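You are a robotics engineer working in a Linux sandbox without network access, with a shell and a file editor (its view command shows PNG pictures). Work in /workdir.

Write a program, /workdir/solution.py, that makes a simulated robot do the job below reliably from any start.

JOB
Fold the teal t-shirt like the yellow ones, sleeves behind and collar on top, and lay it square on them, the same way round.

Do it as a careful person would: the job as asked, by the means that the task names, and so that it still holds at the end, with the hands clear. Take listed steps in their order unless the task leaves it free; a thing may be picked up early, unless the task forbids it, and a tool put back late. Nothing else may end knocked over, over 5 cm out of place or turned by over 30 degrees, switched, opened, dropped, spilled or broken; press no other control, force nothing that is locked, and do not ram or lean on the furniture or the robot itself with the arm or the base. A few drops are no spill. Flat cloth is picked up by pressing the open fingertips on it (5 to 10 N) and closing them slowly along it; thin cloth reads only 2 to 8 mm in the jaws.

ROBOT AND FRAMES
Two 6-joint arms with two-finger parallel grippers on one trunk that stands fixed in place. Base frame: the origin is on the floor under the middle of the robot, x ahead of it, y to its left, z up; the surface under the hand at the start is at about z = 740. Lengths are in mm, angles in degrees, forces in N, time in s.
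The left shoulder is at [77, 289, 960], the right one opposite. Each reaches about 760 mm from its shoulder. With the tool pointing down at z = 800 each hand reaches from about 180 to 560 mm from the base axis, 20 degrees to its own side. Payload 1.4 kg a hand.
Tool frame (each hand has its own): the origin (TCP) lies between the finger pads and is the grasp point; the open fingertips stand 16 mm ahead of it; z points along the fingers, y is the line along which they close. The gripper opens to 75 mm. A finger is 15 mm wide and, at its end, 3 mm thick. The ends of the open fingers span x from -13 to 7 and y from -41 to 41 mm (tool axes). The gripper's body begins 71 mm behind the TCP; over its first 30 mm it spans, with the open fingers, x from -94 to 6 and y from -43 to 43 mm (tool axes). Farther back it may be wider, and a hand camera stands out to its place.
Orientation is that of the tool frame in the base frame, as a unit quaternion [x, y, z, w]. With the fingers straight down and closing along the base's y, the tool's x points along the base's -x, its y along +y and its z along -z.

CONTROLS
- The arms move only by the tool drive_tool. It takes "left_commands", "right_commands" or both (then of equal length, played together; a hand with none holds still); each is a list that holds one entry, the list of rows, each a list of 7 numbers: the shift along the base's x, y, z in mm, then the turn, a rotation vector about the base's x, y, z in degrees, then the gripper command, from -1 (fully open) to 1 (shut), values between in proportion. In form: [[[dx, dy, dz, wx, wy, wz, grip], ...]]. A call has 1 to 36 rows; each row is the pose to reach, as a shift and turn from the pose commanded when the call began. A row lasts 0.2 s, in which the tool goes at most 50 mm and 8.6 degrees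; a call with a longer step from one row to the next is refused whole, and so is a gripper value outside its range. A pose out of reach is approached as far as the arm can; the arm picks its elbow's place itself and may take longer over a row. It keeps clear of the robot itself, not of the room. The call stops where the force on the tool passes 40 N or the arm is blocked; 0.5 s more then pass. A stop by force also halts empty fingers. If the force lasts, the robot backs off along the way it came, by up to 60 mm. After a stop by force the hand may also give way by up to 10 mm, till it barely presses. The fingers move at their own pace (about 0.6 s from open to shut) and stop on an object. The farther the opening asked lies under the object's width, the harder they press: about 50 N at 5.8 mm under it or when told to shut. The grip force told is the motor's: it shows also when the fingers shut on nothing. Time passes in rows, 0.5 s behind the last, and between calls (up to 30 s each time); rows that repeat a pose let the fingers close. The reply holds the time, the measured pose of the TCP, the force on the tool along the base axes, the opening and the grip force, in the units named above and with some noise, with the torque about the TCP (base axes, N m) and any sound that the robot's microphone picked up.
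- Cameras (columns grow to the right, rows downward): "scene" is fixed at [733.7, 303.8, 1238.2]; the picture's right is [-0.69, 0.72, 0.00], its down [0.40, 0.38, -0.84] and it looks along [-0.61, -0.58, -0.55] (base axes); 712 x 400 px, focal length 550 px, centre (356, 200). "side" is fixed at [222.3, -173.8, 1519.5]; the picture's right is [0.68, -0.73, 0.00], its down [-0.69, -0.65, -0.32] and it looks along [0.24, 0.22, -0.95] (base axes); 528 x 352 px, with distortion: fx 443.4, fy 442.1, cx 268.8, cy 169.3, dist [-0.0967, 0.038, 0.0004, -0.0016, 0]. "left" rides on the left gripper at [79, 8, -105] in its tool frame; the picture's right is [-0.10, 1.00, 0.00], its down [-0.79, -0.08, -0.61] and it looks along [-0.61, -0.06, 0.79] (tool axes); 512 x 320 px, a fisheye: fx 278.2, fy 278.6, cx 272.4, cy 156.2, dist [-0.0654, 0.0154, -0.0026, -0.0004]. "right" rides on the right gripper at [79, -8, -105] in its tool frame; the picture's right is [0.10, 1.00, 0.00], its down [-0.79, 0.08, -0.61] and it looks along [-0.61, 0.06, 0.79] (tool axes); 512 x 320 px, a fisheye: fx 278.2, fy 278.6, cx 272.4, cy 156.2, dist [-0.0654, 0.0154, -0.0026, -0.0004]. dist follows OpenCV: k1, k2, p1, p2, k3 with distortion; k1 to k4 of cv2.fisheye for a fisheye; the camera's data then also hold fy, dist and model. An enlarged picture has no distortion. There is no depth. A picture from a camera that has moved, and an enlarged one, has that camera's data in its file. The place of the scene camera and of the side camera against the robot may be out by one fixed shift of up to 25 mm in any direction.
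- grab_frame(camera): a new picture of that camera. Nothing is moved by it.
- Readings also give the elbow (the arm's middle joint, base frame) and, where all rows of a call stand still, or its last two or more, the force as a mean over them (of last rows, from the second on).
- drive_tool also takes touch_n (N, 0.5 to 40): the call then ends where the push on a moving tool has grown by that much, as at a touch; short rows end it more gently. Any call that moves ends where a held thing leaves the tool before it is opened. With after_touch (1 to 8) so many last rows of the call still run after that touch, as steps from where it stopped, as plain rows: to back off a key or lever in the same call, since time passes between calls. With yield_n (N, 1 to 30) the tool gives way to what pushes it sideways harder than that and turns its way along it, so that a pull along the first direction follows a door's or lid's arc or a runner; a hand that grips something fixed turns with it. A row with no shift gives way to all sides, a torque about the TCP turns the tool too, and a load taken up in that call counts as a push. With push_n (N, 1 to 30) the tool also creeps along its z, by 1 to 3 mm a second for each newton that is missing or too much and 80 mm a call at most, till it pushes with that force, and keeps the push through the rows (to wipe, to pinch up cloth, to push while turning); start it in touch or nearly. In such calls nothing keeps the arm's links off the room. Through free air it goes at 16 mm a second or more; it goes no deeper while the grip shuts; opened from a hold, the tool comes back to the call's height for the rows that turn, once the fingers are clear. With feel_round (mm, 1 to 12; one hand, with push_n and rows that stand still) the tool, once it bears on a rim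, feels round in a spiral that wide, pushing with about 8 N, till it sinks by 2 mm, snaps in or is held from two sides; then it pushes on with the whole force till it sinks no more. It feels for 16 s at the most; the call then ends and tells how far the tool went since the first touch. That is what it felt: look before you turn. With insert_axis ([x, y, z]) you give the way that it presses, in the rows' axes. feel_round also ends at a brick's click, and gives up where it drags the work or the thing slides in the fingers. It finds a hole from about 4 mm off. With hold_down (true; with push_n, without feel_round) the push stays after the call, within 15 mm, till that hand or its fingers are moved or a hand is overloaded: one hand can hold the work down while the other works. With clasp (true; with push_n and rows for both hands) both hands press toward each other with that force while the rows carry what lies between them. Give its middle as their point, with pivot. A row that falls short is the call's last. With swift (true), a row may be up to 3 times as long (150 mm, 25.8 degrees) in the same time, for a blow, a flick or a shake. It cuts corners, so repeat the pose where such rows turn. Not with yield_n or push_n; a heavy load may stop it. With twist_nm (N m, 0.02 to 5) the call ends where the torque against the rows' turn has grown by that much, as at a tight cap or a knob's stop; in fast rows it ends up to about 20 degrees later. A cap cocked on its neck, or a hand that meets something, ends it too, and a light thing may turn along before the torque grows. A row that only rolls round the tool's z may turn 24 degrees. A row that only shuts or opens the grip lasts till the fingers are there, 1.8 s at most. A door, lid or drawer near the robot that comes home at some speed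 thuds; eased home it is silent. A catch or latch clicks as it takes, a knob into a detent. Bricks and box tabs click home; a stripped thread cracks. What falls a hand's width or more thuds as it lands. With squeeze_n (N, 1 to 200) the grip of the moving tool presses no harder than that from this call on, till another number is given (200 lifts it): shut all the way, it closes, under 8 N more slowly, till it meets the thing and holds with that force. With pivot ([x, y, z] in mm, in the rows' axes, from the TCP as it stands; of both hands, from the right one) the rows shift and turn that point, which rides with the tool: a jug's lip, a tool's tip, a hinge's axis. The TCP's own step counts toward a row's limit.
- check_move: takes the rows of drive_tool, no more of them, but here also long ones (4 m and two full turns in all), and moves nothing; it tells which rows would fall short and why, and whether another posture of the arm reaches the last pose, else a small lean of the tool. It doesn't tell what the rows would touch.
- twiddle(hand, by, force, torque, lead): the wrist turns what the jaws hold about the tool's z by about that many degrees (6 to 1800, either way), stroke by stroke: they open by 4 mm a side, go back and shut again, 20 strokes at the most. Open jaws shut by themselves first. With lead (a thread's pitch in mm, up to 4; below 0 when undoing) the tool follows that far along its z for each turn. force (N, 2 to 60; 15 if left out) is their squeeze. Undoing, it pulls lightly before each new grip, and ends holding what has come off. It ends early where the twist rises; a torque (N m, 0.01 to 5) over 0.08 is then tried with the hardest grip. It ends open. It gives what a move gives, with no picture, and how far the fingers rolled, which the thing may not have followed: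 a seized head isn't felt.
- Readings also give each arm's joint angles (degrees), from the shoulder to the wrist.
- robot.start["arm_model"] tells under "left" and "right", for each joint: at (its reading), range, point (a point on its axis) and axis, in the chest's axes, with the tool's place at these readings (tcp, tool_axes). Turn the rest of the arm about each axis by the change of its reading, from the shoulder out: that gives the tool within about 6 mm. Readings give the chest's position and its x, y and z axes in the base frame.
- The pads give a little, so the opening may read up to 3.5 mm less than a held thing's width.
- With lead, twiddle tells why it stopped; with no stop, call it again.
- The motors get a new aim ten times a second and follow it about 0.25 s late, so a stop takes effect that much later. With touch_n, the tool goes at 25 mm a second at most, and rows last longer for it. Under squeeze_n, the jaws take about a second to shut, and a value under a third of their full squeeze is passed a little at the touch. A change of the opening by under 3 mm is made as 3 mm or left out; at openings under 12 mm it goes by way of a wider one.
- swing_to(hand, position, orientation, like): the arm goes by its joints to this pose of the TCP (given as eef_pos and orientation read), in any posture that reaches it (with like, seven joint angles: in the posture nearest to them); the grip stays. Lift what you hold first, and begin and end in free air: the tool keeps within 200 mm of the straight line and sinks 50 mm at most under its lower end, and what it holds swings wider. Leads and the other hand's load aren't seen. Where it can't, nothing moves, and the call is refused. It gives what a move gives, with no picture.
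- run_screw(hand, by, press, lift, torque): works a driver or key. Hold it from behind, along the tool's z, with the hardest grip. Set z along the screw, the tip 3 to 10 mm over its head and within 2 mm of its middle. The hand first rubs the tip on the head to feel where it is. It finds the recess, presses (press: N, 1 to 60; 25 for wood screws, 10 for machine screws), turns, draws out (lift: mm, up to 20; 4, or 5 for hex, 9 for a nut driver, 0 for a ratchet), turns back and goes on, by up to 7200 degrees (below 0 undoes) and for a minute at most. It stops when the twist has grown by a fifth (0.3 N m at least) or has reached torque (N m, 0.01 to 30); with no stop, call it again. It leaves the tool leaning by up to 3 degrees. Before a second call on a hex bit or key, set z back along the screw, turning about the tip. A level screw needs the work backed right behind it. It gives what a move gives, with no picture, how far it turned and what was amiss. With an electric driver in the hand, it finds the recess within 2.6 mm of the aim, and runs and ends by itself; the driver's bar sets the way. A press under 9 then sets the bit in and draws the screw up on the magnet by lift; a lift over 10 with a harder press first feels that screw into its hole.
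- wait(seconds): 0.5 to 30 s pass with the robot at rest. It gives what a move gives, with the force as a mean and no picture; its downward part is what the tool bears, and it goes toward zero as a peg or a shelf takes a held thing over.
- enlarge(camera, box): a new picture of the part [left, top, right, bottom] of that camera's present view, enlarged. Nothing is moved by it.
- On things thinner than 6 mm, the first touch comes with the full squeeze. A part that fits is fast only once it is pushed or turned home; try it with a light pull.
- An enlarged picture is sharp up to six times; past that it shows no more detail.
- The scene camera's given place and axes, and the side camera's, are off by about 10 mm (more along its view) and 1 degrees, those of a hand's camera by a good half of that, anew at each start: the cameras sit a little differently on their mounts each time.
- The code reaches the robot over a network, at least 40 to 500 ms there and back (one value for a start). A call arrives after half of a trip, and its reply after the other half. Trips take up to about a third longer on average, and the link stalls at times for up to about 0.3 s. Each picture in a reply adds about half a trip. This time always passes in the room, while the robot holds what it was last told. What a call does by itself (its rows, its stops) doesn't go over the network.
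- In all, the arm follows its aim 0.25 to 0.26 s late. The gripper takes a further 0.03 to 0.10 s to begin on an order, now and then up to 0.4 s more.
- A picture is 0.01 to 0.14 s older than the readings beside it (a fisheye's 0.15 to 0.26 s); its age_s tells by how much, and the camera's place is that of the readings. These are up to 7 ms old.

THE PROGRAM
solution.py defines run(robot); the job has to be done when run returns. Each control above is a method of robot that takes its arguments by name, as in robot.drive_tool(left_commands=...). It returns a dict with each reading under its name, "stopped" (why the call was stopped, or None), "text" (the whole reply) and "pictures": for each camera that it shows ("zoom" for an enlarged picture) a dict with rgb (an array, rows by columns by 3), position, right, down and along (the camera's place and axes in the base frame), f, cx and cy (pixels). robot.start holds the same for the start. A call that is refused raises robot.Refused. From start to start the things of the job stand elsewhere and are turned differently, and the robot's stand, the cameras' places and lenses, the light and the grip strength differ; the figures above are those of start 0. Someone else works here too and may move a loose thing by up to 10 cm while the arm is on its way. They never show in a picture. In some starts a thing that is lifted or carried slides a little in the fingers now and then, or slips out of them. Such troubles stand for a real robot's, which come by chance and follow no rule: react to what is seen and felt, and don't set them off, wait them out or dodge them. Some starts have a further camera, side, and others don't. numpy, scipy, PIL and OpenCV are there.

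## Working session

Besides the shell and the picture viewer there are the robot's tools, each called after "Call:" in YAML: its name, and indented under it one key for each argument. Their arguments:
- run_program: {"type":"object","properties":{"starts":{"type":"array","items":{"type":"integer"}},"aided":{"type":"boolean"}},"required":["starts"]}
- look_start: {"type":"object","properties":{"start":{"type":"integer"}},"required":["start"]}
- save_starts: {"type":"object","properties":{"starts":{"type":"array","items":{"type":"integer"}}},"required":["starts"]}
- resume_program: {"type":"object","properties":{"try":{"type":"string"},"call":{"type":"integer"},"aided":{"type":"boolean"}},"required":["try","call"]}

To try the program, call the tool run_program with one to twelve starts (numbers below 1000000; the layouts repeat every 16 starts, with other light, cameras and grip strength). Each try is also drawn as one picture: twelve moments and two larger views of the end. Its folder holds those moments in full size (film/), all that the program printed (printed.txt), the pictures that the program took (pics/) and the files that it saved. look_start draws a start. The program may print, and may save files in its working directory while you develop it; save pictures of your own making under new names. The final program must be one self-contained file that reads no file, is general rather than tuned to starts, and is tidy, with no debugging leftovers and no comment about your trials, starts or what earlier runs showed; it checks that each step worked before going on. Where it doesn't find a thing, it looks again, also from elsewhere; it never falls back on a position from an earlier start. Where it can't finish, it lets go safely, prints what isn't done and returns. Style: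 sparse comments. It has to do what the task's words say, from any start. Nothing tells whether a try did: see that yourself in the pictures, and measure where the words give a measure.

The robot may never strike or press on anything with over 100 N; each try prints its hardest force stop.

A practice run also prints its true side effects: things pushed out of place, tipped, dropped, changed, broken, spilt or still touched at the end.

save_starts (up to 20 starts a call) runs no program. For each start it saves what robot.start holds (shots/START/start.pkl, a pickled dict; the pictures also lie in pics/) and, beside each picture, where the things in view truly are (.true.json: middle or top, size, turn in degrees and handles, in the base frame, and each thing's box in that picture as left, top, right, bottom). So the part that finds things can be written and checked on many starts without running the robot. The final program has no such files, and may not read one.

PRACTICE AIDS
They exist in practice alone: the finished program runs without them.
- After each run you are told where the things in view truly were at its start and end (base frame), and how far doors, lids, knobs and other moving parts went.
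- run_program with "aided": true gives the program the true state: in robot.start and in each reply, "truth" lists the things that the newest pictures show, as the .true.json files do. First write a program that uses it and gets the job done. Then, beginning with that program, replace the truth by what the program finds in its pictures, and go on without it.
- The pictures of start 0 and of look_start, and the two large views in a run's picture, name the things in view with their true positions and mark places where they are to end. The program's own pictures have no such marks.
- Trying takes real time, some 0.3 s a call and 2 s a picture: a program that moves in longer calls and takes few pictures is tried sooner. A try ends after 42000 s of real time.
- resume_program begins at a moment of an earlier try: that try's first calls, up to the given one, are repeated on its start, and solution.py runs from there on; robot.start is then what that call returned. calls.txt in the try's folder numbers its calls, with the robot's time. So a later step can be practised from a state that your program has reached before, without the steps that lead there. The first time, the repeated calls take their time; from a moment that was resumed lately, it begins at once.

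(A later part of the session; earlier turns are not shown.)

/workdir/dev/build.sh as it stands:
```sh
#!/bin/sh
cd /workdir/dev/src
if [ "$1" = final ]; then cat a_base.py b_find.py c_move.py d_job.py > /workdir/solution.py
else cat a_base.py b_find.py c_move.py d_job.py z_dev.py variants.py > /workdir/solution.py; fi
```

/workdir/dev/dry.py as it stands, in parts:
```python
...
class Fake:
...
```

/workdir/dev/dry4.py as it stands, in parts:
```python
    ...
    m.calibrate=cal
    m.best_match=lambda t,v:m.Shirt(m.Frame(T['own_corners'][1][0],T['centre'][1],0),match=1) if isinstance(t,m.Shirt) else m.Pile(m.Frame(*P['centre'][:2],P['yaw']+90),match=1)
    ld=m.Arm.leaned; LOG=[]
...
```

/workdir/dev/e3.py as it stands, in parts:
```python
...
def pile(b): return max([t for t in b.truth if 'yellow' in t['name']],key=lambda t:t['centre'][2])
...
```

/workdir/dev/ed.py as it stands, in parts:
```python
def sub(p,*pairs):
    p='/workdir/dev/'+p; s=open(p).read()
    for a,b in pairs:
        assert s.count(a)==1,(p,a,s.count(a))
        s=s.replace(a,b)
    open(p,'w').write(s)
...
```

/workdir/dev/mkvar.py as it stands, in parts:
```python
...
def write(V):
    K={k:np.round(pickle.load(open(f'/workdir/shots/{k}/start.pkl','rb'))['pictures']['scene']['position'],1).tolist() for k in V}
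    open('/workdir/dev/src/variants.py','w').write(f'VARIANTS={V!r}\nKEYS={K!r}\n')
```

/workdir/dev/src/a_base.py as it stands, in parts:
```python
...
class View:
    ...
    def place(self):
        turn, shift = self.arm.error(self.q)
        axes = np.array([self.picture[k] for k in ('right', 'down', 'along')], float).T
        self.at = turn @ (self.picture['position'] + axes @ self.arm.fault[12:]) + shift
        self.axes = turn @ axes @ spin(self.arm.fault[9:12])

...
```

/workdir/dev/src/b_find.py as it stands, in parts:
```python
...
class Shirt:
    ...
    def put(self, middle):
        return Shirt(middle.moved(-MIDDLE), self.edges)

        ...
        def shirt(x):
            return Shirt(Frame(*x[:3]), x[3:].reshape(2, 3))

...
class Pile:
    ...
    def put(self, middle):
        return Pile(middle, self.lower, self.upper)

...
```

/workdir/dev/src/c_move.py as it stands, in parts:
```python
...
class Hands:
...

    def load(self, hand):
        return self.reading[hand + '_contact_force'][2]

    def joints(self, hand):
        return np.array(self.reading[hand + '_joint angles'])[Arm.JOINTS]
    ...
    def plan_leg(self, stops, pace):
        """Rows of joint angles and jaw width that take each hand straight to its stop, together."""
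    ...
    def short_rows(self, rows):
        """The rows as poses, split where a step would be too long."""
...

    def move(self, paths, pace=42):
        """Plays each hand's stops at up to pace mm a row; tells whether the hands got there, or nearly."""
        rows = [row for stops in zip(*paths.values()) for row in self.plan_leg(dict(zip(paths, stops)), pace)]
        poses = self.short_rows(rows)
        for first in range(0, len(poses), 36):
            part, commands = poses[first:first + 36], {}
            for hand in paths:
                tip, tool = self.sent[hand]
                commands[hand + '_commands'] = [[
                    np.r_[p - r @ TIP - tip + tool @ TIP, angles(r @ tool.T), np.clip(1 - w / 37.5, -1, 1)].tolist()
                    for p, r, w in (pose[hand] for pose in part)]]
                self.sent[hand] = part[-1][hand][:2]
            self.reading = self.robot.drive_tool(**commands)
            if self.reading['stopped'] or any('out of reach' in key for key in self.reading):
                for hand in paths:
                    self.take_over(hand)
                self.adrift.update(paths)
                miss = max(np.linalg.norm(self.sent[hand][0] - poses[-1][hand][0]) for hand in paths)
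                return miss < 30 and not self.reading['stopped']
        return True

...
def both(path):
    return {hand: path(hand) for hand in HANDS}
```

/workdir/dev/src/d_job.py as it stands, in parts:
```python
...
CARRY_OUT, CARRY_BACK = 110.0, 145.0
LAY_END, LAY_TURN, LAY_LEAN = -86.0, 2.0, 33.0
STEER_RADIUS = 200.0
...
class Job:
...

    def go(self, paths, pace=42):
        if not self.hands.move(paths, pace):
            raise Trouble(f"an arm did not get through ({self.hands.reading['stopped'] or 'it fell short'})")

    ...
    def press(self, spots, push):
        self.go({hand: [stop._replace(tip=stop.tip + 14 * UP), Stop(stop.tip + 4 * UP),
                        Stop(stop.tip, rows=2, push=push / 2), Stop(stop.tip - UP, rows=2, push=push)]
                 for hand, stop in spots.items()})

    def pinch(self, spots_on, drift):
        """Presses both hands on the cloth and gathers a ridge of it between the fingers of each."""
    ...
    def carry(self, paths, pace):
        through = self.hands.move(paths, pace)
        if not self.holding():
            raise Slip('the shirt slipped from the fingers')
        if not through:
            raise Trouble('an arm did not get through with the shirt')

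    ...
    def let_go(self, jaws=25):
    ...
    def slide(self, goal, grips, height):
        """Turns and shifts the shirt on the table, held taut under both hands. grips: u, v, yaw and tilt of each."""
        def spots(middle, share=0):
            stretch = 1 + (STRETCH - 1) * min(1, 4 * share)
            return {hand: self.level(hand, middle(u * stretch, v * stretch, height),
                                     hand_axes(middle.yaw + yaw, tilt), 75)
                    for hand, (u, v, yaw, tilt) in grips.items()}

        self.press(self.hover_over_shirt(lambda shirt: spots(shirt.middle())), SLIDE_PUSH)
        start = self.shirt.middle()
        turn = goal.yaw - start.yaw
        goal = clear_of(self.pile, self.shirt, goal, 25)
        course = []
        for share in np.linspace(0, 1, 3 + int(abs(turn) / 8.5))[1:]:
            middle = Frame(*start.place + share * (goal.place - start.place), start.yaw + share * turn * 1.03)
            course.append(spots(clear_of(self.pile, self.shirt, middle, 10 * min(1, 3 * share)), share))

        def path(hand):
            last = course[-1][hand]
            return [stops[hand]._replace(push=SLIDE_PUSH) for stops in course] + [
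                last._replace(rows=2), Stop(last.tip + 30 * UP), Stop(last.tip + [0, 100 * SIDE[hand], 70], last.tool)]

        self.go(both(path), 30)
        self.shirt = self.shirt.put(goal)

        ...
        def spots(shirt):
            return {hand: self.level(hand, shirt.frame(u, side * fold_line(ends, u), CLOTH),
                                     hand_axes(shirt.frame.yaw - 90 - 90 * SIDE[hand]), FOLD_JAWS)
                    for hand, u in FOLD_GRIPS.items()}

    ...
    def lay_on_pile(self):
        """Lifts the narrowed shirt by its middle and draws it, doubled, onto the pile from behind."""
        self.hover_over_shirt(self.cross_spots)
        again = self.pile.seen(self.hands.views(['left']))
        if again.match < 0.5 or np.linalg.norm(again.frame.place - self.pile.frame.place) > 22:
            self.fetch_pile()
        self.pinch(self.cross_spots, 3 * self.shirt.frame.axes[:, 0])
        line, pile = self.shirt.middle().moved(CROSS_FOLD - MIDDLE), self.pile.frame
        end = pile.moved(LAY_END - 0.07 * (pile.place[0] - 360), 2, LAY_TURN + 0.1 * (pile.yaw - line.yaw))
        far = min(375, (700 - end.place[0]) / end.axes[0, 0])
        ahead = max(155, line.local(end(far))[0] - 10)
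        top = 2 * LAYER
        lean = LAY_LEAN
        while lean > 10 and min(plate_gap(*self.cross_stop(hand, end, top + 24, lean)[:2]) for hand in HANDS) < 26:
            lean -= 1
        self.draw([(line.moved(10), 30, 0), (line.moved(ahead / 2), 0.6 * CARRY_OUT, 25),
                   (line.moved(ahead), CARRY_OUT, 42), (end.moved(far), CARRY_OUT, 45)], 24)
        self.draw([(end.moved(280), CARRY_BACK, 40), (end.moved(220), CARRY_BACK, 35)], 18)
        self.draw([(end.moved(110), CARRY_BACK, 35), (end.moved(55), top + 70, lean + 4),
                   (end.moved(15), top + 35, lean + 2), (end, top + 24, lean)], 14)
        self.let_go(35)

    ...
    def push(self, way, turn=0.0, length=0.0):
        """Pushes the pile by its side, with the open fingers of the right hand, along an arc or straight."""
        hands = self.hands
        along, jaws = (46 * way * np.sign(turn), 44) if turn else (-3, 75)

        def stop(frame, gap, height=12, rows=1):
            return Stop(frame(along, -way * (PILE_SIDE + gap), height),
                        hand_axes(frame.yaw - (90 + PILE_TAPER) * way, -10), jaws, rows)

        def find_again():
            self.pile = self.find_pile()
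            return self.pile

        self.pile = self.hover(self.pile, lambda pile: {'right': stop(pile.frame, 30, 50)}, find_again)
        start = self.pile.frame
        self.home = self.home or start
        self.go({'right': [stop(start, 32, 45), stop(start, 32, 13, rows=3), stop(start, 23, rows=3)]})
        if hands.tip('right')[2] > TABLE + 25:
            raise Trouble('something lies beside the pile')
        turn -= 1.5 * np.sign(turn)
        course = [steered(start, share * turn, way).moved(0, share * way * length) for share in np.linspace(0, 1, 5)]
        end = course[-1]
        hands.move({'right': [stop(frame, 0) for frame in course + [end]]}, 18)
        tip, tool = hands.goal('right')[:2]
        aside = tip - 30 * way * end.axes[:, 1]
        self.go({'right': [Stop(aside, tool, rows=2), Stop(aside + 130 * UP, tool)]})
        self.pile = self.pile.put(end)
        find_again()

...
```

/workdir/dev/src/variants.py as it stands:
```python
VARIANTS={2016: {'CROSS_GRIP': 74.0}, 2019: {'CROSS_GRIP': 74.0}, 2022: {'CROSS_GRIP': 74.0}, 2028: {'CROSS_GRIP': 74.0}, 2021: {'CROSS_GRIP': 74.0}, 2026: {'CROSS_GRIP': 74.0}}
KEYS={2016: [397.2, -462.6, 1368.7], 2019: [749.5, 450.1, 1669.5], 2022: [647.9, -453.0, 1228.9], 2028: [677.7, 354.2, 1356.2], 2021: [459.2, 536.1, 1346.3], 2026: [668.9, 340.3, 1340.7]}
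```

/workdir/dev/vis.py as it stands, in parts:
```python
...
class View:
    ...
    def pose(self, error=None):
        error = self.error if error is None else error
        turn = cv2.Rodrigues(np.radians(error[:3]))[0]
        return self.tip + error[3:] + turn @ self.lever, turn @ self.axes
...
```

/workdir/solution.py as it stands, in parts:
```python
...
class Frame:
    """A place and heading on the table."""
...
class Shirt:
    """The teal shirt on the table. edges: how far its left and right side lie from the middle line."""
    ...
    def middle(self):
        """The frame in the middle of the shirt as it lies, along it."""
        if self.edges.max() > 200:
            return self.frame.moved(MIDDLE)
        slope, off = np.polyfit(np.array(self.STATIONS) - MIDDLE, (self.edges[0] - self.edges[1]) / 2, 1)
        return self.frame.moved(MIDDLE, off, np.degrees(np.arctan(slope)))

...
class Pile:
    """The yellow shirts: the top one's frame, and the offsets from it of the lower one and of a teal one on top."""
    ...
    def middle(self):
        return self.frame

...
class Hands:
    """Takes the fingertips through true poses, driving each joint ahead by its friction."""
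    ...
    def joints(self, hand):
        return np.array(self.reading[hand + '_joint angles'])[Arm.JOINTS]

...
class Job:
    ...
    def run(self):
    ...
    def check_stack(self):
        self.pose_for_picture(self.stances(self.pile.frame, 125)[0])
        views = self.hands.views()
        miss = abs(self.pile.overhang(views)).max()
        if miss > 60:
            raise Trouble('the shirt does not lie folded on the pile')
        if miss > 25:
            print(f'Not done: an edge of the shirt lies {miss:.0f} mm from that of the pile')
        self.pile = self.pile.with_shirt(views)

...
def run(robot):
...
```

```bash
cd /workdir/dev; cp -r src src_021; cat > e_r.py <<'EOF'
from ed import *
sub('src/c_move.py',
('''    def load(self, hand):
        return self.reading[hand + '_contact_force'][2]

''',''),
('''    def move(self, paths, pace=42):
        """Plays each hand's stops at up to pace mm a row; tells whether the hands got there, or nearly."""
        rows = [row for stops in zip(*paths.values()) for row in self.plan_leg(dict(zip(paths, stops)), pace)]
        poses = self.short_rows(rows)
''','''    def move(self, paths, pace=42, resume=False):
        """Plays each hand's stops at up to pace mm a row; tells whether the hands got there, or nearly.
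        With resume, a move that is stopped on the way is taken up once more, slowly."""
        legs = [self.short_rows(self.plan_leg(dict(zip(paths, stops)), pace)) for stops in zip(*paths.values())]
        poses = [pose for leg in legs for pose in leg]

        def miss(pose):
            return max(np.linalg.norm(self.sent[hand][0] - pose[hand][0]) for hand in paths)

'''),
('''                miss = max(np.linalg.norm(self.sent[hand][0] - poses[-1][hand][0]) for hand in paths)
                return miss < 30 and not self.reading['stopped']
''','''                if resume and self.reading['stopped']:
                    done = np.argmin([min(map(miss, leg)) for leg in legs])
                    return self.move({hand: stops[done:] for hand, stops in paths.items()}, pace / 2)
                return miss(poses[-1]) < 30 and not self.reading['stopped']
'''))
sub('src/d_job.py',
("through = self.hands.move(paths, pace)\n","through = self.hands.move(paths, pace, resume=True)\n"),
("        self.go(both(path), 30)\n        self.shirt = self.shirt.put(goal)","        if not self.hands.move(both(path), 30):\n            self.let_go(75)\n        self.shirt = self.shirt.put(goal)"),
("LAY_END, LAY_TURN, LAY_LEAN = -86.0,","LAY_END, LAY_TURN, LAY_LEAN = -87.0,"),
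("(pile.place[0] - 360), 2, LAY_TURN","(pile.place[0] - 360), 0, LAY_TURN"),
("def stop(frame, gap, height=12, rows=1):","def stop(frame, gap, height=13, rows=1):"),
("stop(start, 32, 13, rows=3)","stop(start, 32, 14, rows=3)"),
)
EOF
python3 e_r.py; python3 -c "import mkvar; mkvar.write({})"; cat src/variants.py; ./build.sh; cat dry.py; grep -h "push<" ../runs/021_*/log.txt | cut -c1-150 | head -80
```

```text
VARIANTS={}
KEYS={}
import sys, pickle, json, glob, numpy as np, importlib.util
from scipy.spatial.transform import Rotation as Rot
sys.path.insert(0,'/workdir/dev')
import lib1
def seg(a,b,r):
    n=max(2,int(np.linalg.norm(b-a)/15)); return np.c_[np.linspace(a,b,n),np.full(n,r)]
def body(arm,q):
    p,R,P,A=arm.fk(q); T=lambda *v:p+R@np.array(v,float)
    return {'upper':seg(P[1],P[2],45),'fore':seg(P[2],P[3],38),'wrist':np.vstack([seg(P[3],P[4],38),seg(P[4],P[5],35),seg(P[5],T(-44,0,-90),33),seg(P[4],P[4]-25*A[4],38)]),
     'grip':np.vstack([seg(T(x,-30,-86),T(x,30,-86),17) for x in(-80,-44,-8)]+[seg(T(-3,0,-70),T(-3,0,0),12)]),'cam':seg(T(-20,0,-125),T(88,0,-115),16)}
import os; GAP=int(os.environ.get('GAP',15))
class Fake:
    class Refused(Exception): pass
    def __init__(s,i):
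        s.start=pickle.load(open(f'/workdir/shots/{i}/start.pkl','rb')); th={}
        for f in sorted(glob.glob(f'/workdir/shots/{i}/pics/*.true.json')):
            for t in json.load(open(f))['things']: th[(t['name'],tuple(t['centre']))]=t
        s.start['truth']=list(th.values()); s.st=dict(s.start)
        s.arm={h:lib1.Arm(s.start['arm_model'][h],np.array([0,0,960.])) for h in lib1.HS}
        for a in s.arm.values(): a.rng=a.rng+[-3,3]; a.rng[2,0]=5
        s.q={h:s.arm[h].at.copy() for h in lib1.HS}
        s.c={h:(np.array(s.st[h+'_eef_pos']),Rot.from_quat(s.st[h+'_orientation'])) for h in lib1.HS}
    def drive_tool(s,left_commands=None,right_commands=None,**kw):
        cm={h:np.array(c[0]) for h,c in(('left',left_commands),('right',right_commands)) if c}
        n=len(next(iter(cm.values()))); assert n<=36; worst=(1e9,); err=0; low=1e9; plate=1e9
        for c in cm.values():
            d=np.diff(np.vstack([np.zeros(7),c]),axis=0); assert np.linalg.norm(d[:,:3],axis=1).max()<=(150 if kw.get('swift') else 50)
        for i in range(n):
            for h,c in cm.items():
                s.q[h],e=s.arm[h].ik(s.c[h][0]+c[i,:3],Rot.from_rotvec(c[i,3:6],degrees=True)*s.c[h][1],s.q[h]); err=max(err,e)
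            B={h:body(s.arm[h],s.q[h]) for h in lib1.HS}
            for a,u in B['left'].items():
                for b,v in B['right'].items():
                    d=(np.linalg.norm(u[:,None,:3]-v[None,:,:3],axis=2)-u[:,None,3]-v[None,:,3]).min(); worst=min(worst,(round(d),a,b,i))
            for h in B:
                u=np.vstack([B[h]['cam'],B[h]['wrist']]); low=min(low,(u[:,2]-u[:,3]).min()-740)
                plate=min(plate,(np.maximum(u[:,0]-165,u[:,2]-850)-u[:,3]).min())
        for h,c in cm.items():
            p=s.c[h][0]+c[-1,:3]; R=Rot.from_rotvec(c[-1,3:6],degrees=True)*s.c[h][1]
            s.st[h+'_eef_pos']=p.tolist(); s.st[h+'_orientation']=R.as_quat().tolist(); s.st[h+'_gripper_width']=max(4,37.5*(1-c[-1,6]))
            s.c[h]=(p-[0,0,10*('push_n' in kw)],R)
        s.st['t']=round(s.st['t']+0.2*n+0.8,1)
        if err>3 or worst[0]<GAP or plate<8 or low<10: print(f'DRY t={s.st["t"]} rows={n} ikerr={err:.0f} gap={worst} low={low:.0f} plate={plate:.0f} qL={s.q["left"].round()} qR={s.q["right"].round()}')
        return {k:v for k,v in s.st.items()}
    def grab_frame(s,camera): s.st['t']+=0.4; return dict(s.st)
    def wait(s,seconds): s.st['t']+=seconds; return dict(s.st)
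if __name__=='__main__':
    sp=importlib.util.spec_from_file_location('sol','/workdir/solution.py'); m=importlib.util.module_from_spec(sp); sp.loader.exec_module(m)
    m.Bot.log=lambda s,tag:print('     ',tag,end=' ^\n') if 0 else None
    for i in sys.argv[1:]: print('== start',i); f=Fake(int(i)); m.run(f); print('   total',round(f.st['t']))
[62] push<push rows=9 t=111.7 real=2199 | r [249, -367, 751] e=[-1, -1, -1] F=[2, -3, -3] w=42.9  
[63] push<push rows=8 t=114.1 real=2209 | r [245, -308, 752] e=[3, -3, 0] F=[-4, -1, 2] w=42.9  
[64] push<push rows=6 t=116.0 real=2215 | r [247, -339, 881] e=[12, -5, -1] F=[0, 2, -1] w=42.9  
[69] push<push rows=9 t=127.1 real=2246 | r [278, -341, 751] e=[-1, -1, -1] F=[1, -2, 1] w=75.1  
[70] push<push rows=11 t=130.0 real=2261 | r [300, -209, 747] e=[-13, -21, -5] F=[-4, -1, 2] w=75.1 stopped in row 11 (right hand): the force on the t
[71] push<push rows=6 t=131.9 real=2266 | r [307, -239, 881] e=[13, 0, 5] F=[0, 1, -2] w=75.1  stops so far: 1, the hardest at 46 N
[77] push<push rows=9 t=143.9 real=2300 | r [304, -239, 750] e=[-2, -1, -2] F=[-2, -1, 3] w=75.1  stops so far: 1, the hardest at 46 N
[78] push<push rows=8 t=146.2 real=2308 | r [304, -197, 748] e=[-13, -7, -4] F=[0, -6, 9] w=74.8  stops so far: 1, the hardest at 46 N
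[79] push<push rows=6 t=148.1 real=2314 | r [327, -220, 887] e=[16, -1, 5] F=[-1, 1, -2] w=75.1  stops so far: 1, the hardest at 46 N
[117] push<push rows=9 t=204.8 real=3368 | r [365, 5, 749] e=[-2, 0, -3] F=[6, 10, -1] w=74.8  stops so far: 1, the hardest at 46 N
[118] push<push rows=11 t=207.7 real=3441 | r [331, -115, 748] e=[-1, 4, -4] F=[5, 5, -2] w=74.8  stops so far: 1, the hardest at 46 N
[119] push<push rows=6 t=209.6 real=3456 | r [347, -82, 879] e=[6, 7, -3] F=[-1, -1, -2] w=74.8  stops so far: 1, the hardest at 46 N
[124] push<push rows=9 t=219.2 real=3487 | r [292, -90, 751] e=[-2, 0, -1] F=[3, 5, -3] w=44.4  stops so far: 1, the hardest at 46 N
[125] push<push rows=7 t=221.3 real=3527 | r [264, -149, 751] e=[0, 4, -1] F=[3, 4, -2] w=44.4  stops so far: 1, the hardest at 46 N
[126] push<push rows=6 t=223.2 real=3535 | r [272, -115, 882] e=[6, 8, 0] F=[0, 0, -2] w=44.4  stops so far: 1, the hardest at 46 N
[68] push<push rows=9 t=108.3 real=2167 | r [393, -568, 747] e=[-3, 2, -5] F=[7, -8, -3] w=74.9  
[69] push<push rows=23 t=113.5 real=2195 | r [369, -248, 749] e=[-1, -5, -3] F=[5, -1, -3] w=74.9  
[70] push<push rows=6 t=115.2 real=2201 | r [382, -276, 884] e=[10, -4, 2] F=[0, 0, -1] w=74.9  
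[112] push<push rows=9 t=163.4 real=3145 | r [426, -32, 750] e=[-1, -1, -2] F=[7, 7, -2] w=43.9  
[113] push<push rows=7 t=165.4 real=3194 | r [434, -65, 747] e=[-1, 4, -5] F=[6, 7, -2] w=43.9  
[114] push<push rows=6 t=167.2 real=3203 | r [437, -36, 879] e=[3, 3, -2] F=[0, 0, -2] w=43.9  
[119] push<push rows=9 t=176.7 real=3237 | r [392, -52, 749] e=[0, 0, -3] F=[6, 7, -2] w=72.9  
[120] push<push rows=11 t=179.7 real=3323 | r [383, -196, 749] e=[-1, 4, -3] F=[5, 4, -2] w=72.9  
[121] push<push rows=6 t=181.5 real=3331 | r [392, -165, 880] e=[7, 5, -1] F=[0, -1, -3] w=72.9  
[126] push<push rows=9 t=191.2 real=3361 | r [390, -182, 753] e=[2, 1, 1] F=[4, 3, 0] w=72.9  
[127] push<push rows=11 t=194.0 real=3430 | r [382, -329, 750] e=[0, 3, -2] F=[5, 3, -3] w=72.9  
[128] push<push rows=6 t=195.8 real=3437 | r [395, -300, 883] e=[12, 1, 1] F=[-1, 0, -3] w=72.9  
[133] push<push rows=9 t=205.4 real=3467 | r [342, -315, 750] e=[-1, 0, -2] F=[1, 1, 0] w=43.6  
[134] push<push rows=7 t=207.3 real=3502 | r [333, -358, 749] e=[-2, 1, -3] F=[3, 3, -2] w=43.6  
[135] push<push rows=6 t=209.1 real=3510 | r [344, -330, 886] e=[11, -1, 4] F=[0, -2, -1] w=43.6  
[62] push<push rows=9 t=110.8 real=2247 | r [303, -526, 750] e=[0, -1, -2] F=[2, -6, -2] w=43.2  
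[63] push<push rows=7 t=112.9 real=2255 | r [287, -478, 750] e=[-2, -3, -2] F=[3, -6, -2] w=43.2  
[64] push<push rows=6 t=114.8 real=2261 | r [293, -513, 881] e=[5, -8, -1] F=[1, 1, -2] w=43.2  
[69] push<push rows=9 t=124.9 real=2289 | r [331, -510, 750] e=[-2, -1, -2] F=[3, -6, -3] w=75.0  
[70] push<push rows=19 t=129.4 real=2312 | r [341, -203, 751] e=[-4, -3, -1] F=[-1, -2, -1] w=75.0  
[71] push<push rows=6 t=131.3 real=2318 | r [355, -230, 885] e=[11, 0, 3] F=[-1, 1, -2] w=75.0  
[109] push<push rows=9 t=187.1 real=3392 | r [426, 14, 756] e=[1, 4, 4] F=[-10, -10, 2] w=44.0  
[110] push<push rows=7 t=189.2 real=3453 | r [427, -22, 748] e=[0, 6, -4] F=[9, 10, -2] w=44.0  
[111] push<push rows=6 t=191.1 real=3502 | r [436, 4, 878] e=[4, 3, -4] F=[0, -1, -2] w=44.0  
[116] push<push rows=9 t=200.9 real=3531 | r [383, 4, 749] e=[-3, 1, -3] F=[6, 9, -2] w=75.0  
[117] push<push rows=11 t=203.8 real=3594 | r [361, -135, 748] e=[-1, 3, -4] F=[4, 6, -3] w=75.0  
[118] push<push rows=6 t=205.7 real=3632 | r [374, -103, 881] e=[6, 6, -1] F=[0, -1, -2] w=75.0  
[123] push<push rows=9 t=215.6 real=3665 | r [364, -115, 752] e=[0, 1, 0] F=[3, 4, -2] w=75.0  
[124] push<push rows=11 t=218.4 real=3729 | r [342, -255, 749] e=[0, 4, -3] F=[4, 3, -3] w=75.0  
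[125] push<push rows=6 t=220.3 real=3765 | r [354, -225, 880] e=[7, 5, -2] F=[0, -1, -2] w=75.0  
[130] push<push rows=9 t=230.7 real=3796 | r [308, -230, 752] e=[1, 2, 0] F=[2, 4, -3] w=43.5  
[131] push<push rows=7 t=232.8 real=3829 | r [282, -299, 751] e=[-1, 4, -1] F=[2, 4, -3] w=43.5  
[132] push<push rows=6 t=234.7 real=3841 | r [293, -269, 884] e=[12, 4, 2] F=[0, -2, -2] w=43.5  
[82] push<push rows=9 t=164.4 real=2391 | r [295, -496, 752] e=[-1, 0, 0] F=[2, -4, -2] w=43.6  
[83] push<push rows=7 t=166.7 real=2399 | r [276, -436, 750] e=[-1, -3, -2] F=[3, -6, -2] w=43.6  
[84] push<push rows=6 t=168.9 real=2406 | r [280, -470, 881] e=[5, -7, -1] F=[2, 2, -2] w=43.6  
[89] push<push rows=9 t=181.2 real=2439 | r [317, -467, 750] e=[-2, 1, -2] F=[2, -4, -2] w=74.9  
[90] push<push rows=19 t=186.0 real=2463 | r [345, -203, 753] e=[2, -2, 1] F=[-4, -2, 1] w=74.9  
[91] push<push rows=6 t=188.1 real=2470 | r [353, -233, 883] e=[12, -2, 1] F=[0, 1, -2] w=74.9  
[121] push<push rows=9 t=240.4 real=3604 | r [432, 4, 756] e=[1, 3, 4] F=[-10, -10, 1] w=43.9  
[122] push<push rows=7 t=242.8 real=3646 | r [433, -32, 748] e=[0, 5, -4] F=[7, 8, -1] w=43.9  
[123] push<push rows=6 t=244.9 real=3684 | r [441, -4, 879] e=[4, 4, -3] F=[0, -2, -2] w=43.9  
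[128] push<push rows=9 t=256.5 real=3725 | r [381, -5, 748] e=[-3, 0, -4] F=[6, 10, -2] w=72.7  
[129] push<push rows=11 t=259.7 real=3785 | r [362, -121, 749] e=[-1, 5, -3] F=[4, 5, -3] w=72.7  
[130] push<push rows=7 t=262.1 real=3827 | r [375, -89, 881] e=[7, 7, -1] F=[0, 0, -2] w=72.7  
[135] push<push rows=9 t=273.6 real=3852 | r [414, -108, 750] e=[0, -2, -2] F=[5, 5, -2] w=43.9  
[136] push<push rows=7 t=276.0 real=3884 | r [417, -143, 749] e=[1, 2, -3] F=[5, 5, -2] w=43.9  
[137] push<push rows=7 t=278.3 real=3897 | r [425, -111, 881] e=[5, 5, -1] F=[0, -1, -2] w=43.9  
[142] push<push rows=9 t=290.0 real=3923 | r [375, -117, 750] e=[-2, 0, -2] F=[4, 5, -2] w=74.9  
[143] push<push rows=11 t=293.2 real=3978 | r [356, -215, 750] e=[1, 4, -2] F=[4, 4, -2] w=74.9  
[144] push<push rows=6 t=295.6 real=4019 | r [370, -183, 880] e=[8, 6, -2] F=[1, -2, -2] w=74.9  
[149] push<push rows=9 t=307.6 real=4047 | r [315, -189, 751] e=[0, -1, -1] F=[3, 4, -3] w=43.6  
[150] push<push rows=7 t=310.0 real=4080 | r [286, -267, 751] e=[-1, 2, -1] F=[2, 3, -2] w=43.6  
[151] push<push rows=6 t=312.2 real=4087 | r [294, -231, 881] e=[10, 7, -1] F=[2, -1, -2] w=43.6  
[68] push<push rows=9 t=115.6 real=2347 | r [579, -424, 760] e=[4, -1, 8] F=[8, -3, 0] w=43.0  
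[69] push<push rows=11 t=118.4 real=2357 | r [589, -322, 750] e=[1, -2, -2] F=[-10, 1, 1] w=43.0  
[70] push<push rows=6 t=120.2 real=2362 | r [605, -352, 882] e=[6, -3, 0] F=[3, -1, -1] w=43.0  
[75] push<push rows=9 t=129.2 real=2388 | r [561, -360, 749] e=[-2, -1, -3] F=[10, -4, -2] w=75.1  
[76] push<push rows=15 t=132.8 real=2405 | r [476, -163, 746] e=[0, -4, -6] F=[8, 0, -4] w=75.1  
[77] push<push rows=7 t=134.8 real=2411 | r [498, -189, 882] e=[10, -2, 0] F=[0, 2, -1] w=75.1  
[110] push<push rows=9 t=180.0 real=3356 | r [399, 36, 756] e=[2, 3, 4] F=[-6, -10, 0] w=75.1  
[111] push<push rows=15 t=183.6 real=3453 | r [468, -146, 747] e=[-3, 2, -5] F=[5, 5, -3] w=75.1  
[112] push<push rows=7 t=185.6 real=3476 | r [465, -115, 881] e=[6, 5, 0] F=[0, 0, -1] w=75.1  
[125] push<push rows=10 t=214.6 real=3564 | r [510, -113, 754] e=[0, 0, 2] F=[2, 2, -1] w=43.9  
[126] push<push rows=11 t=217.4 real=3623 | r [572, -193, 767] e=[2, 15, 15] F=[7, 6, 2] w=43.9  
```

```bash
cd /workdir/dev; cat > dry5.py <<'EOF'
"""Dry run with an injected force stop or slip at the n-th drive call."""
import os, sys, importlib.util, numpy as np, io, contextlib
from dry import Fake
def go(i,kind,at):
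    sp=importlib.util.spec_from_file_location('sol','/workdir/solution.py'); m=importlib.util.module_from_spec(sp); sp.loader.exec_module(m)
    f=Fake(int(i)); d0=f.drive_tool; n=[0]
    def drive(**kw):
        n[0]+=1; hit=n[0]==at
        if hit and kind=='stop': kw={k:[v[0][:max(1,len(v[0])*2//3)]] for k,v in kw.items()}
        r=d0(**kw); r['stopped']='force' if hit and kind=='stop' else None
        if hit and kind=='slip': r['left_gripper_width']=0.1
        for h in m.HANDS: r[h+'_joint angles']=np.insert(f.q[h],2,0).tolist()
        last[0]=r
        if hit: print('   HIT in',[x for x in [sys._getframe(k).f_code.co_name for k in range(3,7)]])
        return r
    last=[None]
    f.drive_tool=drive; f.swing_to=lambda **k:dict(last[0],stopped=None)
    T=[t for t in f.start['truth'] if 'teal' in t['name']][0]; P=[t for t in f.start['truth'] if 'yellow' in t['name'] and t['centre'][2]>760][0]
    def ok(s,*a):
        r=s.put(s.middle()); r.match=1; return r
    m.Pile.with_shirt=ok; m.Pile.overhang=lambda s,v:np.zeros(4); m.Shirt.seen=ok; m.Pile.seen=ok; m.Hands.views=lambda s,h=0:[]
    m.calibrate=lambda a,v,s:s
    m.best_match=lambda t,v:m.Shirt(m.Frame(T['own_corners'][1][0],T['centre'][1],0),match=1) if isinstance(t,m.Shirt) else m.Pile(m.Frame(*P['centre'][:2],P['yaw']+90),match=1)
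    b=io.StringIO()
    with contextlib.redirect_stdout(b): m.run(f)
    print(kind,at,n[0],[l[:110] for l in b.getvalue().split('\n') if any(k in l for k in('HIT','Not done','Error','DRY'))],flush=True)
for at in map(int,sys.argv[3:]): go(sys.argv[1],sys.argv[2],at)
EOF
export OMP_NUM_THREADS=1; (GAP=23 python3 dry5.py 3 stop $(seq 8 22) > /tmp/a.txt 2>&1 &  GAP=23 python3 dry5.py 3 stop $(seq 23 45) > /tmp/b.txt 2>&1; wait); cat /tmp/a.txt /tmp/b.txt
```

```text
stop 8 9 ["   HIT in ['go', 'press', 'slide', 'bring_shirt']", 'Not done: an arm did not get through (force)']
stop 9 71 ["   HIT in ['slide', 'bring_shirt', 'turn_across', 'run']"]
stop 10 11 ["   HIT in ['pose_for_picture', 'find', 'wrapped', 'find_shirt']", 'Not done: an arm was stopped (force)']
stop 11 12 ["   HIT in ['pose_for_picture', 'hover', 'hover_over_shirt', 'pinch']", 'Not done: an arm was stopped (force)']
stop 12 13 ["   HIT in ['go', 'press', 'pinch', 'fold_near_side']", 'Not done: an arm did not get through (force)']
stop 13 14 ["   HIT in ['go', 'pinch', 'fold_near_side', 'despite_slips']", 'Not done: an arm did not get through (force)']
stop 14 71 ["   HIT in ['carry', 'fold', 'fold_near_side', 'despite_slips']"]
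stop 15 71 ["   HIT in ['carry', 'fold', 'fold_near_side', 'despite_slips']"]
stop 16 70 ["   HIT in ['let_go', 'fold_near_side', 'despite_slips', 'run']"]
stop 17 18 ["   HIT in ['pose_for_picture', 'find', 'wrapped', 'find_shirt']", 'Not done: an arm was stopped (force)']
stop 18 19 ["   HIT in ['pose_for_picture', 'hover', 'hover_over_shirt', 'pinch']", 'Not done: an arm was stopped (force)']
stop 19 20 ["   HIT in ['go', 'press', 'pinch', 'fold_far_side']", 'Not done: an arm did not get through (force)']
stop 20 21 ["   HIT in ['go', 'pinch', 'fold_far_side', 'despite_slips']", 'Not done: an arm did not get through (force)']
stop 21 71 ["   HIT in ['carry', 'fold', 'fold_far_side', 'despite_slips']"]
stop 22 71 ["   HIT in ['carry', 'fold', 'fold_far_side', 'despite_slips']"]
stop 23 70 ["   HIT in ['let_go', 'fold_far_side', 'despite_slips', 'run']"]
stop 24 25 ["   HIT in ['pose_for_picture', 'find', 'wrapped', 'find_shirt']", 'Not done: an arm was stopped (force)']
stop 25 26 ["   HIT in ['pose_for_picture', 'hover', 'hover_over_shirt', 'slide']", 'Not done: an arm was stopped (force)']
stop 26 27 ["   HIT in ['go', 'press', 'slide', 'bring_shirt']", 'Not done: an arm did not get through (force)']
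stop 27 71 ["   HIT in ['slide', 'bring_shirt', 'turn_back', 'run']", "DRY t=85.8 rows=20 ikerr=0 gap=(-2, 'grip', 'wrist', 8) low=143 plate=108 qL=[ 12.  23.  77.  80.  91. -69.] q"]
stop 28 29 ["   HIT in ['pose_for_picture', 'find', 'wrapped', 'find_shirt']", 'Not done: an arm was stopped (force)']
stop 29 30 ["   HIT in ['go', 'park_left', 'fetch_pile', 'run']", 'Not done: an arm did not get through (force)']
stop 30 31 ["   HIT in ['pose_for_picture', 'find', 'wrapped', 'find_pile']", 'Not done: an arm was stopped (force)']
stop 31 32 ["   HIT in ['pose_for_picture', 'hover', 'push', 'push']", 'Not done: an arm was stopped (force)']
stop 32 33 ["   HIT in ['go', 'push', 'push', 'steer_pile']", 'Not done: an arm did not get through (force)']
stop 33 70 ["   HIT in ['push', 'push', 'steer_pile', 'fetch_pile']"]
stop 34 35 ["   HIT in ['go', 'push', 'push', 'steer_pile']", 'Not done: an arm did not get through (force)']
stop 35 36 ["   HIT in ['pose_for_picture', 'find', 'wrapped', 'find_pile']", 'Not done: an arm was stopped (force)']
stop 36 37 ["   HIT in ['pose_for_picture', 'hover', 'push', 'push']", 'Not done: an arm was stopped (force)']
stop 37 38 ["   HIT in ['go', 'push', 'push', 'steer_pile']", 'Not done: an arm did not get through (force)']
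stop 38 70 ["   HIT in ['push', 'push', 'steer_pile', 'fetch_pile']"]
stop 39 40 ["   HIT in ['go', 'push', 'push', 'steer_pile']", 'Not done: an arm did not get through (force)']
stop 40 41 ["   HIT in ['pose_for_picture', 'find', 'wrapped', 'find_pile']", 'Not done: an arm was stopped (force)']
stop 41 42 ["   HIT in ['pose_for_picture', 'hover', 'push', 'push']", 'Not done: an arm was stopped (force)']
stop 42 43 ["   HIT in ['go', 'push', 'push', 'steer_pile']", 'Not done: an arm did not get through (force)']
stop 43 70 ["   HIT in ['push', 'push', 'steer_pile', 'fetch_pile']"]
stop 44 45 ["   HIT in ['go', 'push', 'push', 'steer_pile']", 'Not done: an arm did not get through (force)']
stop 45 46 ["   HIT in ['pose_for_picture', 'find', 'wrapped', 'find_pile']", 'Not done: an arm was stopped (force)']
```

```bash
cd /workdir/dev; cat > e_r.py <<'EOF'
from ed import *
sub('src/c_move.py',
("def move(self, paths, pace=42, resume=False):","def move(self, paths, pace=42, resume=True):"),
("paths.items()}, pace / 2)","paths.items()}, pace / 2, False)"))
sub('src/d_job.py',
("through = self.hands.move(paths, pace, resume=True)\n","through = self.hands.move(paths, pace)\n"),
("        if not self.hands.move(both(path), 30):\n            self.let_go(75)\n","        self.go(both(path), 30)\n"),
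("    def go(self, paths, pace=42):\n        if not self.hands.move(paths, pace):","    def go(self, paths, pace=42, resume=True):\n        if not self.hands.move(paths, pace, resume):"),
("for hand, stop in spots.items()})\n\n    def pinch","for hand, stop in spots.items()}, resume=False)\n\n    def pinch"),
("stop(start, 23, rows=3)]})","stop(start, 23, rows=3)]}, resume=False)"),
("for frame in course + [end]]}, 18)","for frame in course + [end]]}, 18, resume=False)"),
)
EOF
python3 e_r.py; ./build.sh; export OMP_NUM_THREADS=1; (GAP=23 python3 dry5.py 3 stop 9 10 13 15 17 22 27 29 34 46 47 48 49 50 51 52 > /tmp/a.txt 2>&1 &  GAP=23 python3 dry5.py 3 slip 13 14 15 20 21 22 44 45 46 47 48 49 50 51 52 > /tmp/b.txt 2>&1; wait); cat /tmp/a.txt /tmp/b.txt
```

```text
stop 9 71 ["   HIT in ['go', 'slide', 'bring_shirt', 'turn_across']"]
stop 10 71 ["   HIT in ['pose_for_picture', 'find', 'wrapped', 'find_shirt']"]
stop 13 71 ["   HIT in ['go', 'pinch', 'fold_near_side', 'despite_slips']"]
stop 15 71 ["   HIT in ['carry', 'fold', 'fold_near_side', 'despite_slips']"]
stop 17 71 ["   HIT in ['pose_for_picture', 'find', 'wrapped', 'find_shirt']"]
stop 22 71 ["   HIT in ['carry', 'fold', 'fold_far_side', 'despite_slips']"]
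stop 27 71 ["   HIT in ['go', 'slide', 'bring_shirt', 'turn_back']"]
stop 29 71 ["   HIT in ['go', 'park_left', 'fetch_pile', 'run']"]
stop 34 71 ["   HIT in ['go', 'push', 'push', 'steer_pile']"]
stop 46 71 ["   HIT in ['pose_for_picture', 'hover', 'hover_over_shirt', 'lay_on_pile']"]
stop 47 71 ["   HIT in ['pose_for_picture', 'hover', 'hover_over_shirt', 'pinch']"]
stop 48 49 ["   HIT in ['go', 'press', 'pinch', 'lay_on_pile']", 'Not done: an arm did not get through (force)']
stop 49 71 ["   HIT in ['go', 'pinch', 'lay_on_pile', 'despite_slips']"]
stop 50 71 ["   HIT in ['carry', 'draw', 'wrapped', 'lay_on_pile']"]
stop 51 71 ["   HIT in ['carry', 'draw', 'wrapped', 'lay_on_pile']"]
stop 52 71 ["   HIT in ['carry', 'draw', 'wrapped', 'lay_on_pile']"]
slip 13 75 ["   HIT in ['go', 'pinch', 'fold_near_side', 'despite_slips']"]
slip 14 77 ["   HIT in ['carry', 'fold', 'fold_near_side', 'despite_slips']"]
slip 15 78 ["   HIT in ['carry', 'fold', 'fold_near_side', 'despite_slips']"]
slip 20 75 ["   HIT in ['go', 'pinch', 'fold_far_side', 'despite_slips']"]
slip 21 77 ["   HIT in ['carry', 'fold', 'fold_far_side', 'despite_slips']"]
slip 22 78 ["   HIT in ['carry', 'fold', 'fold_far_side', 'despite_slips']"]
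slip 44 70 ["   HIT in ['go', 'push', 'push', 'steer_pile']"]
slip 45 70 ["   HIT in ['pose_for_picture', 'find', 'wrapped', 'find_pile']"]
slip 46 70 ["   HIT in ['pose_for_picture', 'hover', 'hover_over_shirt', 'lay_on_pile']"]
slip 47 70 ["   HIT in ['pose_for_picture', 'hover', 'hover_over_shirt', 'pinch']"]
slip 48 70 ["   HIT in ['go', 'press', 'pinch', 'lay_on_pile']"]
slip 49 75 ["   HIT in ['go', 'pinch', 'lay_on_pile', 'despite_slips']"]
slip 50 78 ["   HIT in ['carry', 'draw', 'wrapped', 'lay_on_pile']"]
slip 51 79 ["   HIT in ['carry', 'draw', 'wrapped', 'lay_on_pile']"]
slip 52 80 ["   HIT in ['carry', 'draw', 'wrapped', 'lay_on_pile']"]
```

```bash
cd /workdir/dev; export OMP_NUM_THREADS=1; (GAP=23 python3 dry2.py 0 1 2 3 4 5 6 7 > /tmp/a.txt 2>&1 & GAP=23 python3 dry2.py 8 9 10 11 12 13 14 15 > /tmp/b.txt 2>&1; wait); cat /tmp/a.txt /tmp/b.txt | grep -E "DRY|Not done|Error|total" | tr '\n' ' '; ./build.sh final; cp -r src src_022; awk 'length>120' ../solution.py; python3 -m pyflakes ../solution.py 2>&1 | head; wc -l ../solution.py; tail -8 ../solution.py
```

```text
total 164.4 total 164.4 total 149.2 total 207.4 total 207.2 total 178.6 total 164.4 total 176.6 total 164.4 total 167.0 total 177.6 total 164.8 total 164.6 total 177.2 total 164.6 total 192.4 
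python3.13: No module named pyflakes
921 ../solution.py

def run(robot):
    job = Job(robot)
    try:
        job.run()
    except (Trouble, robot.Refused) as trouble:
        print('Not done:', trouble)
        job.let_go(75)
```

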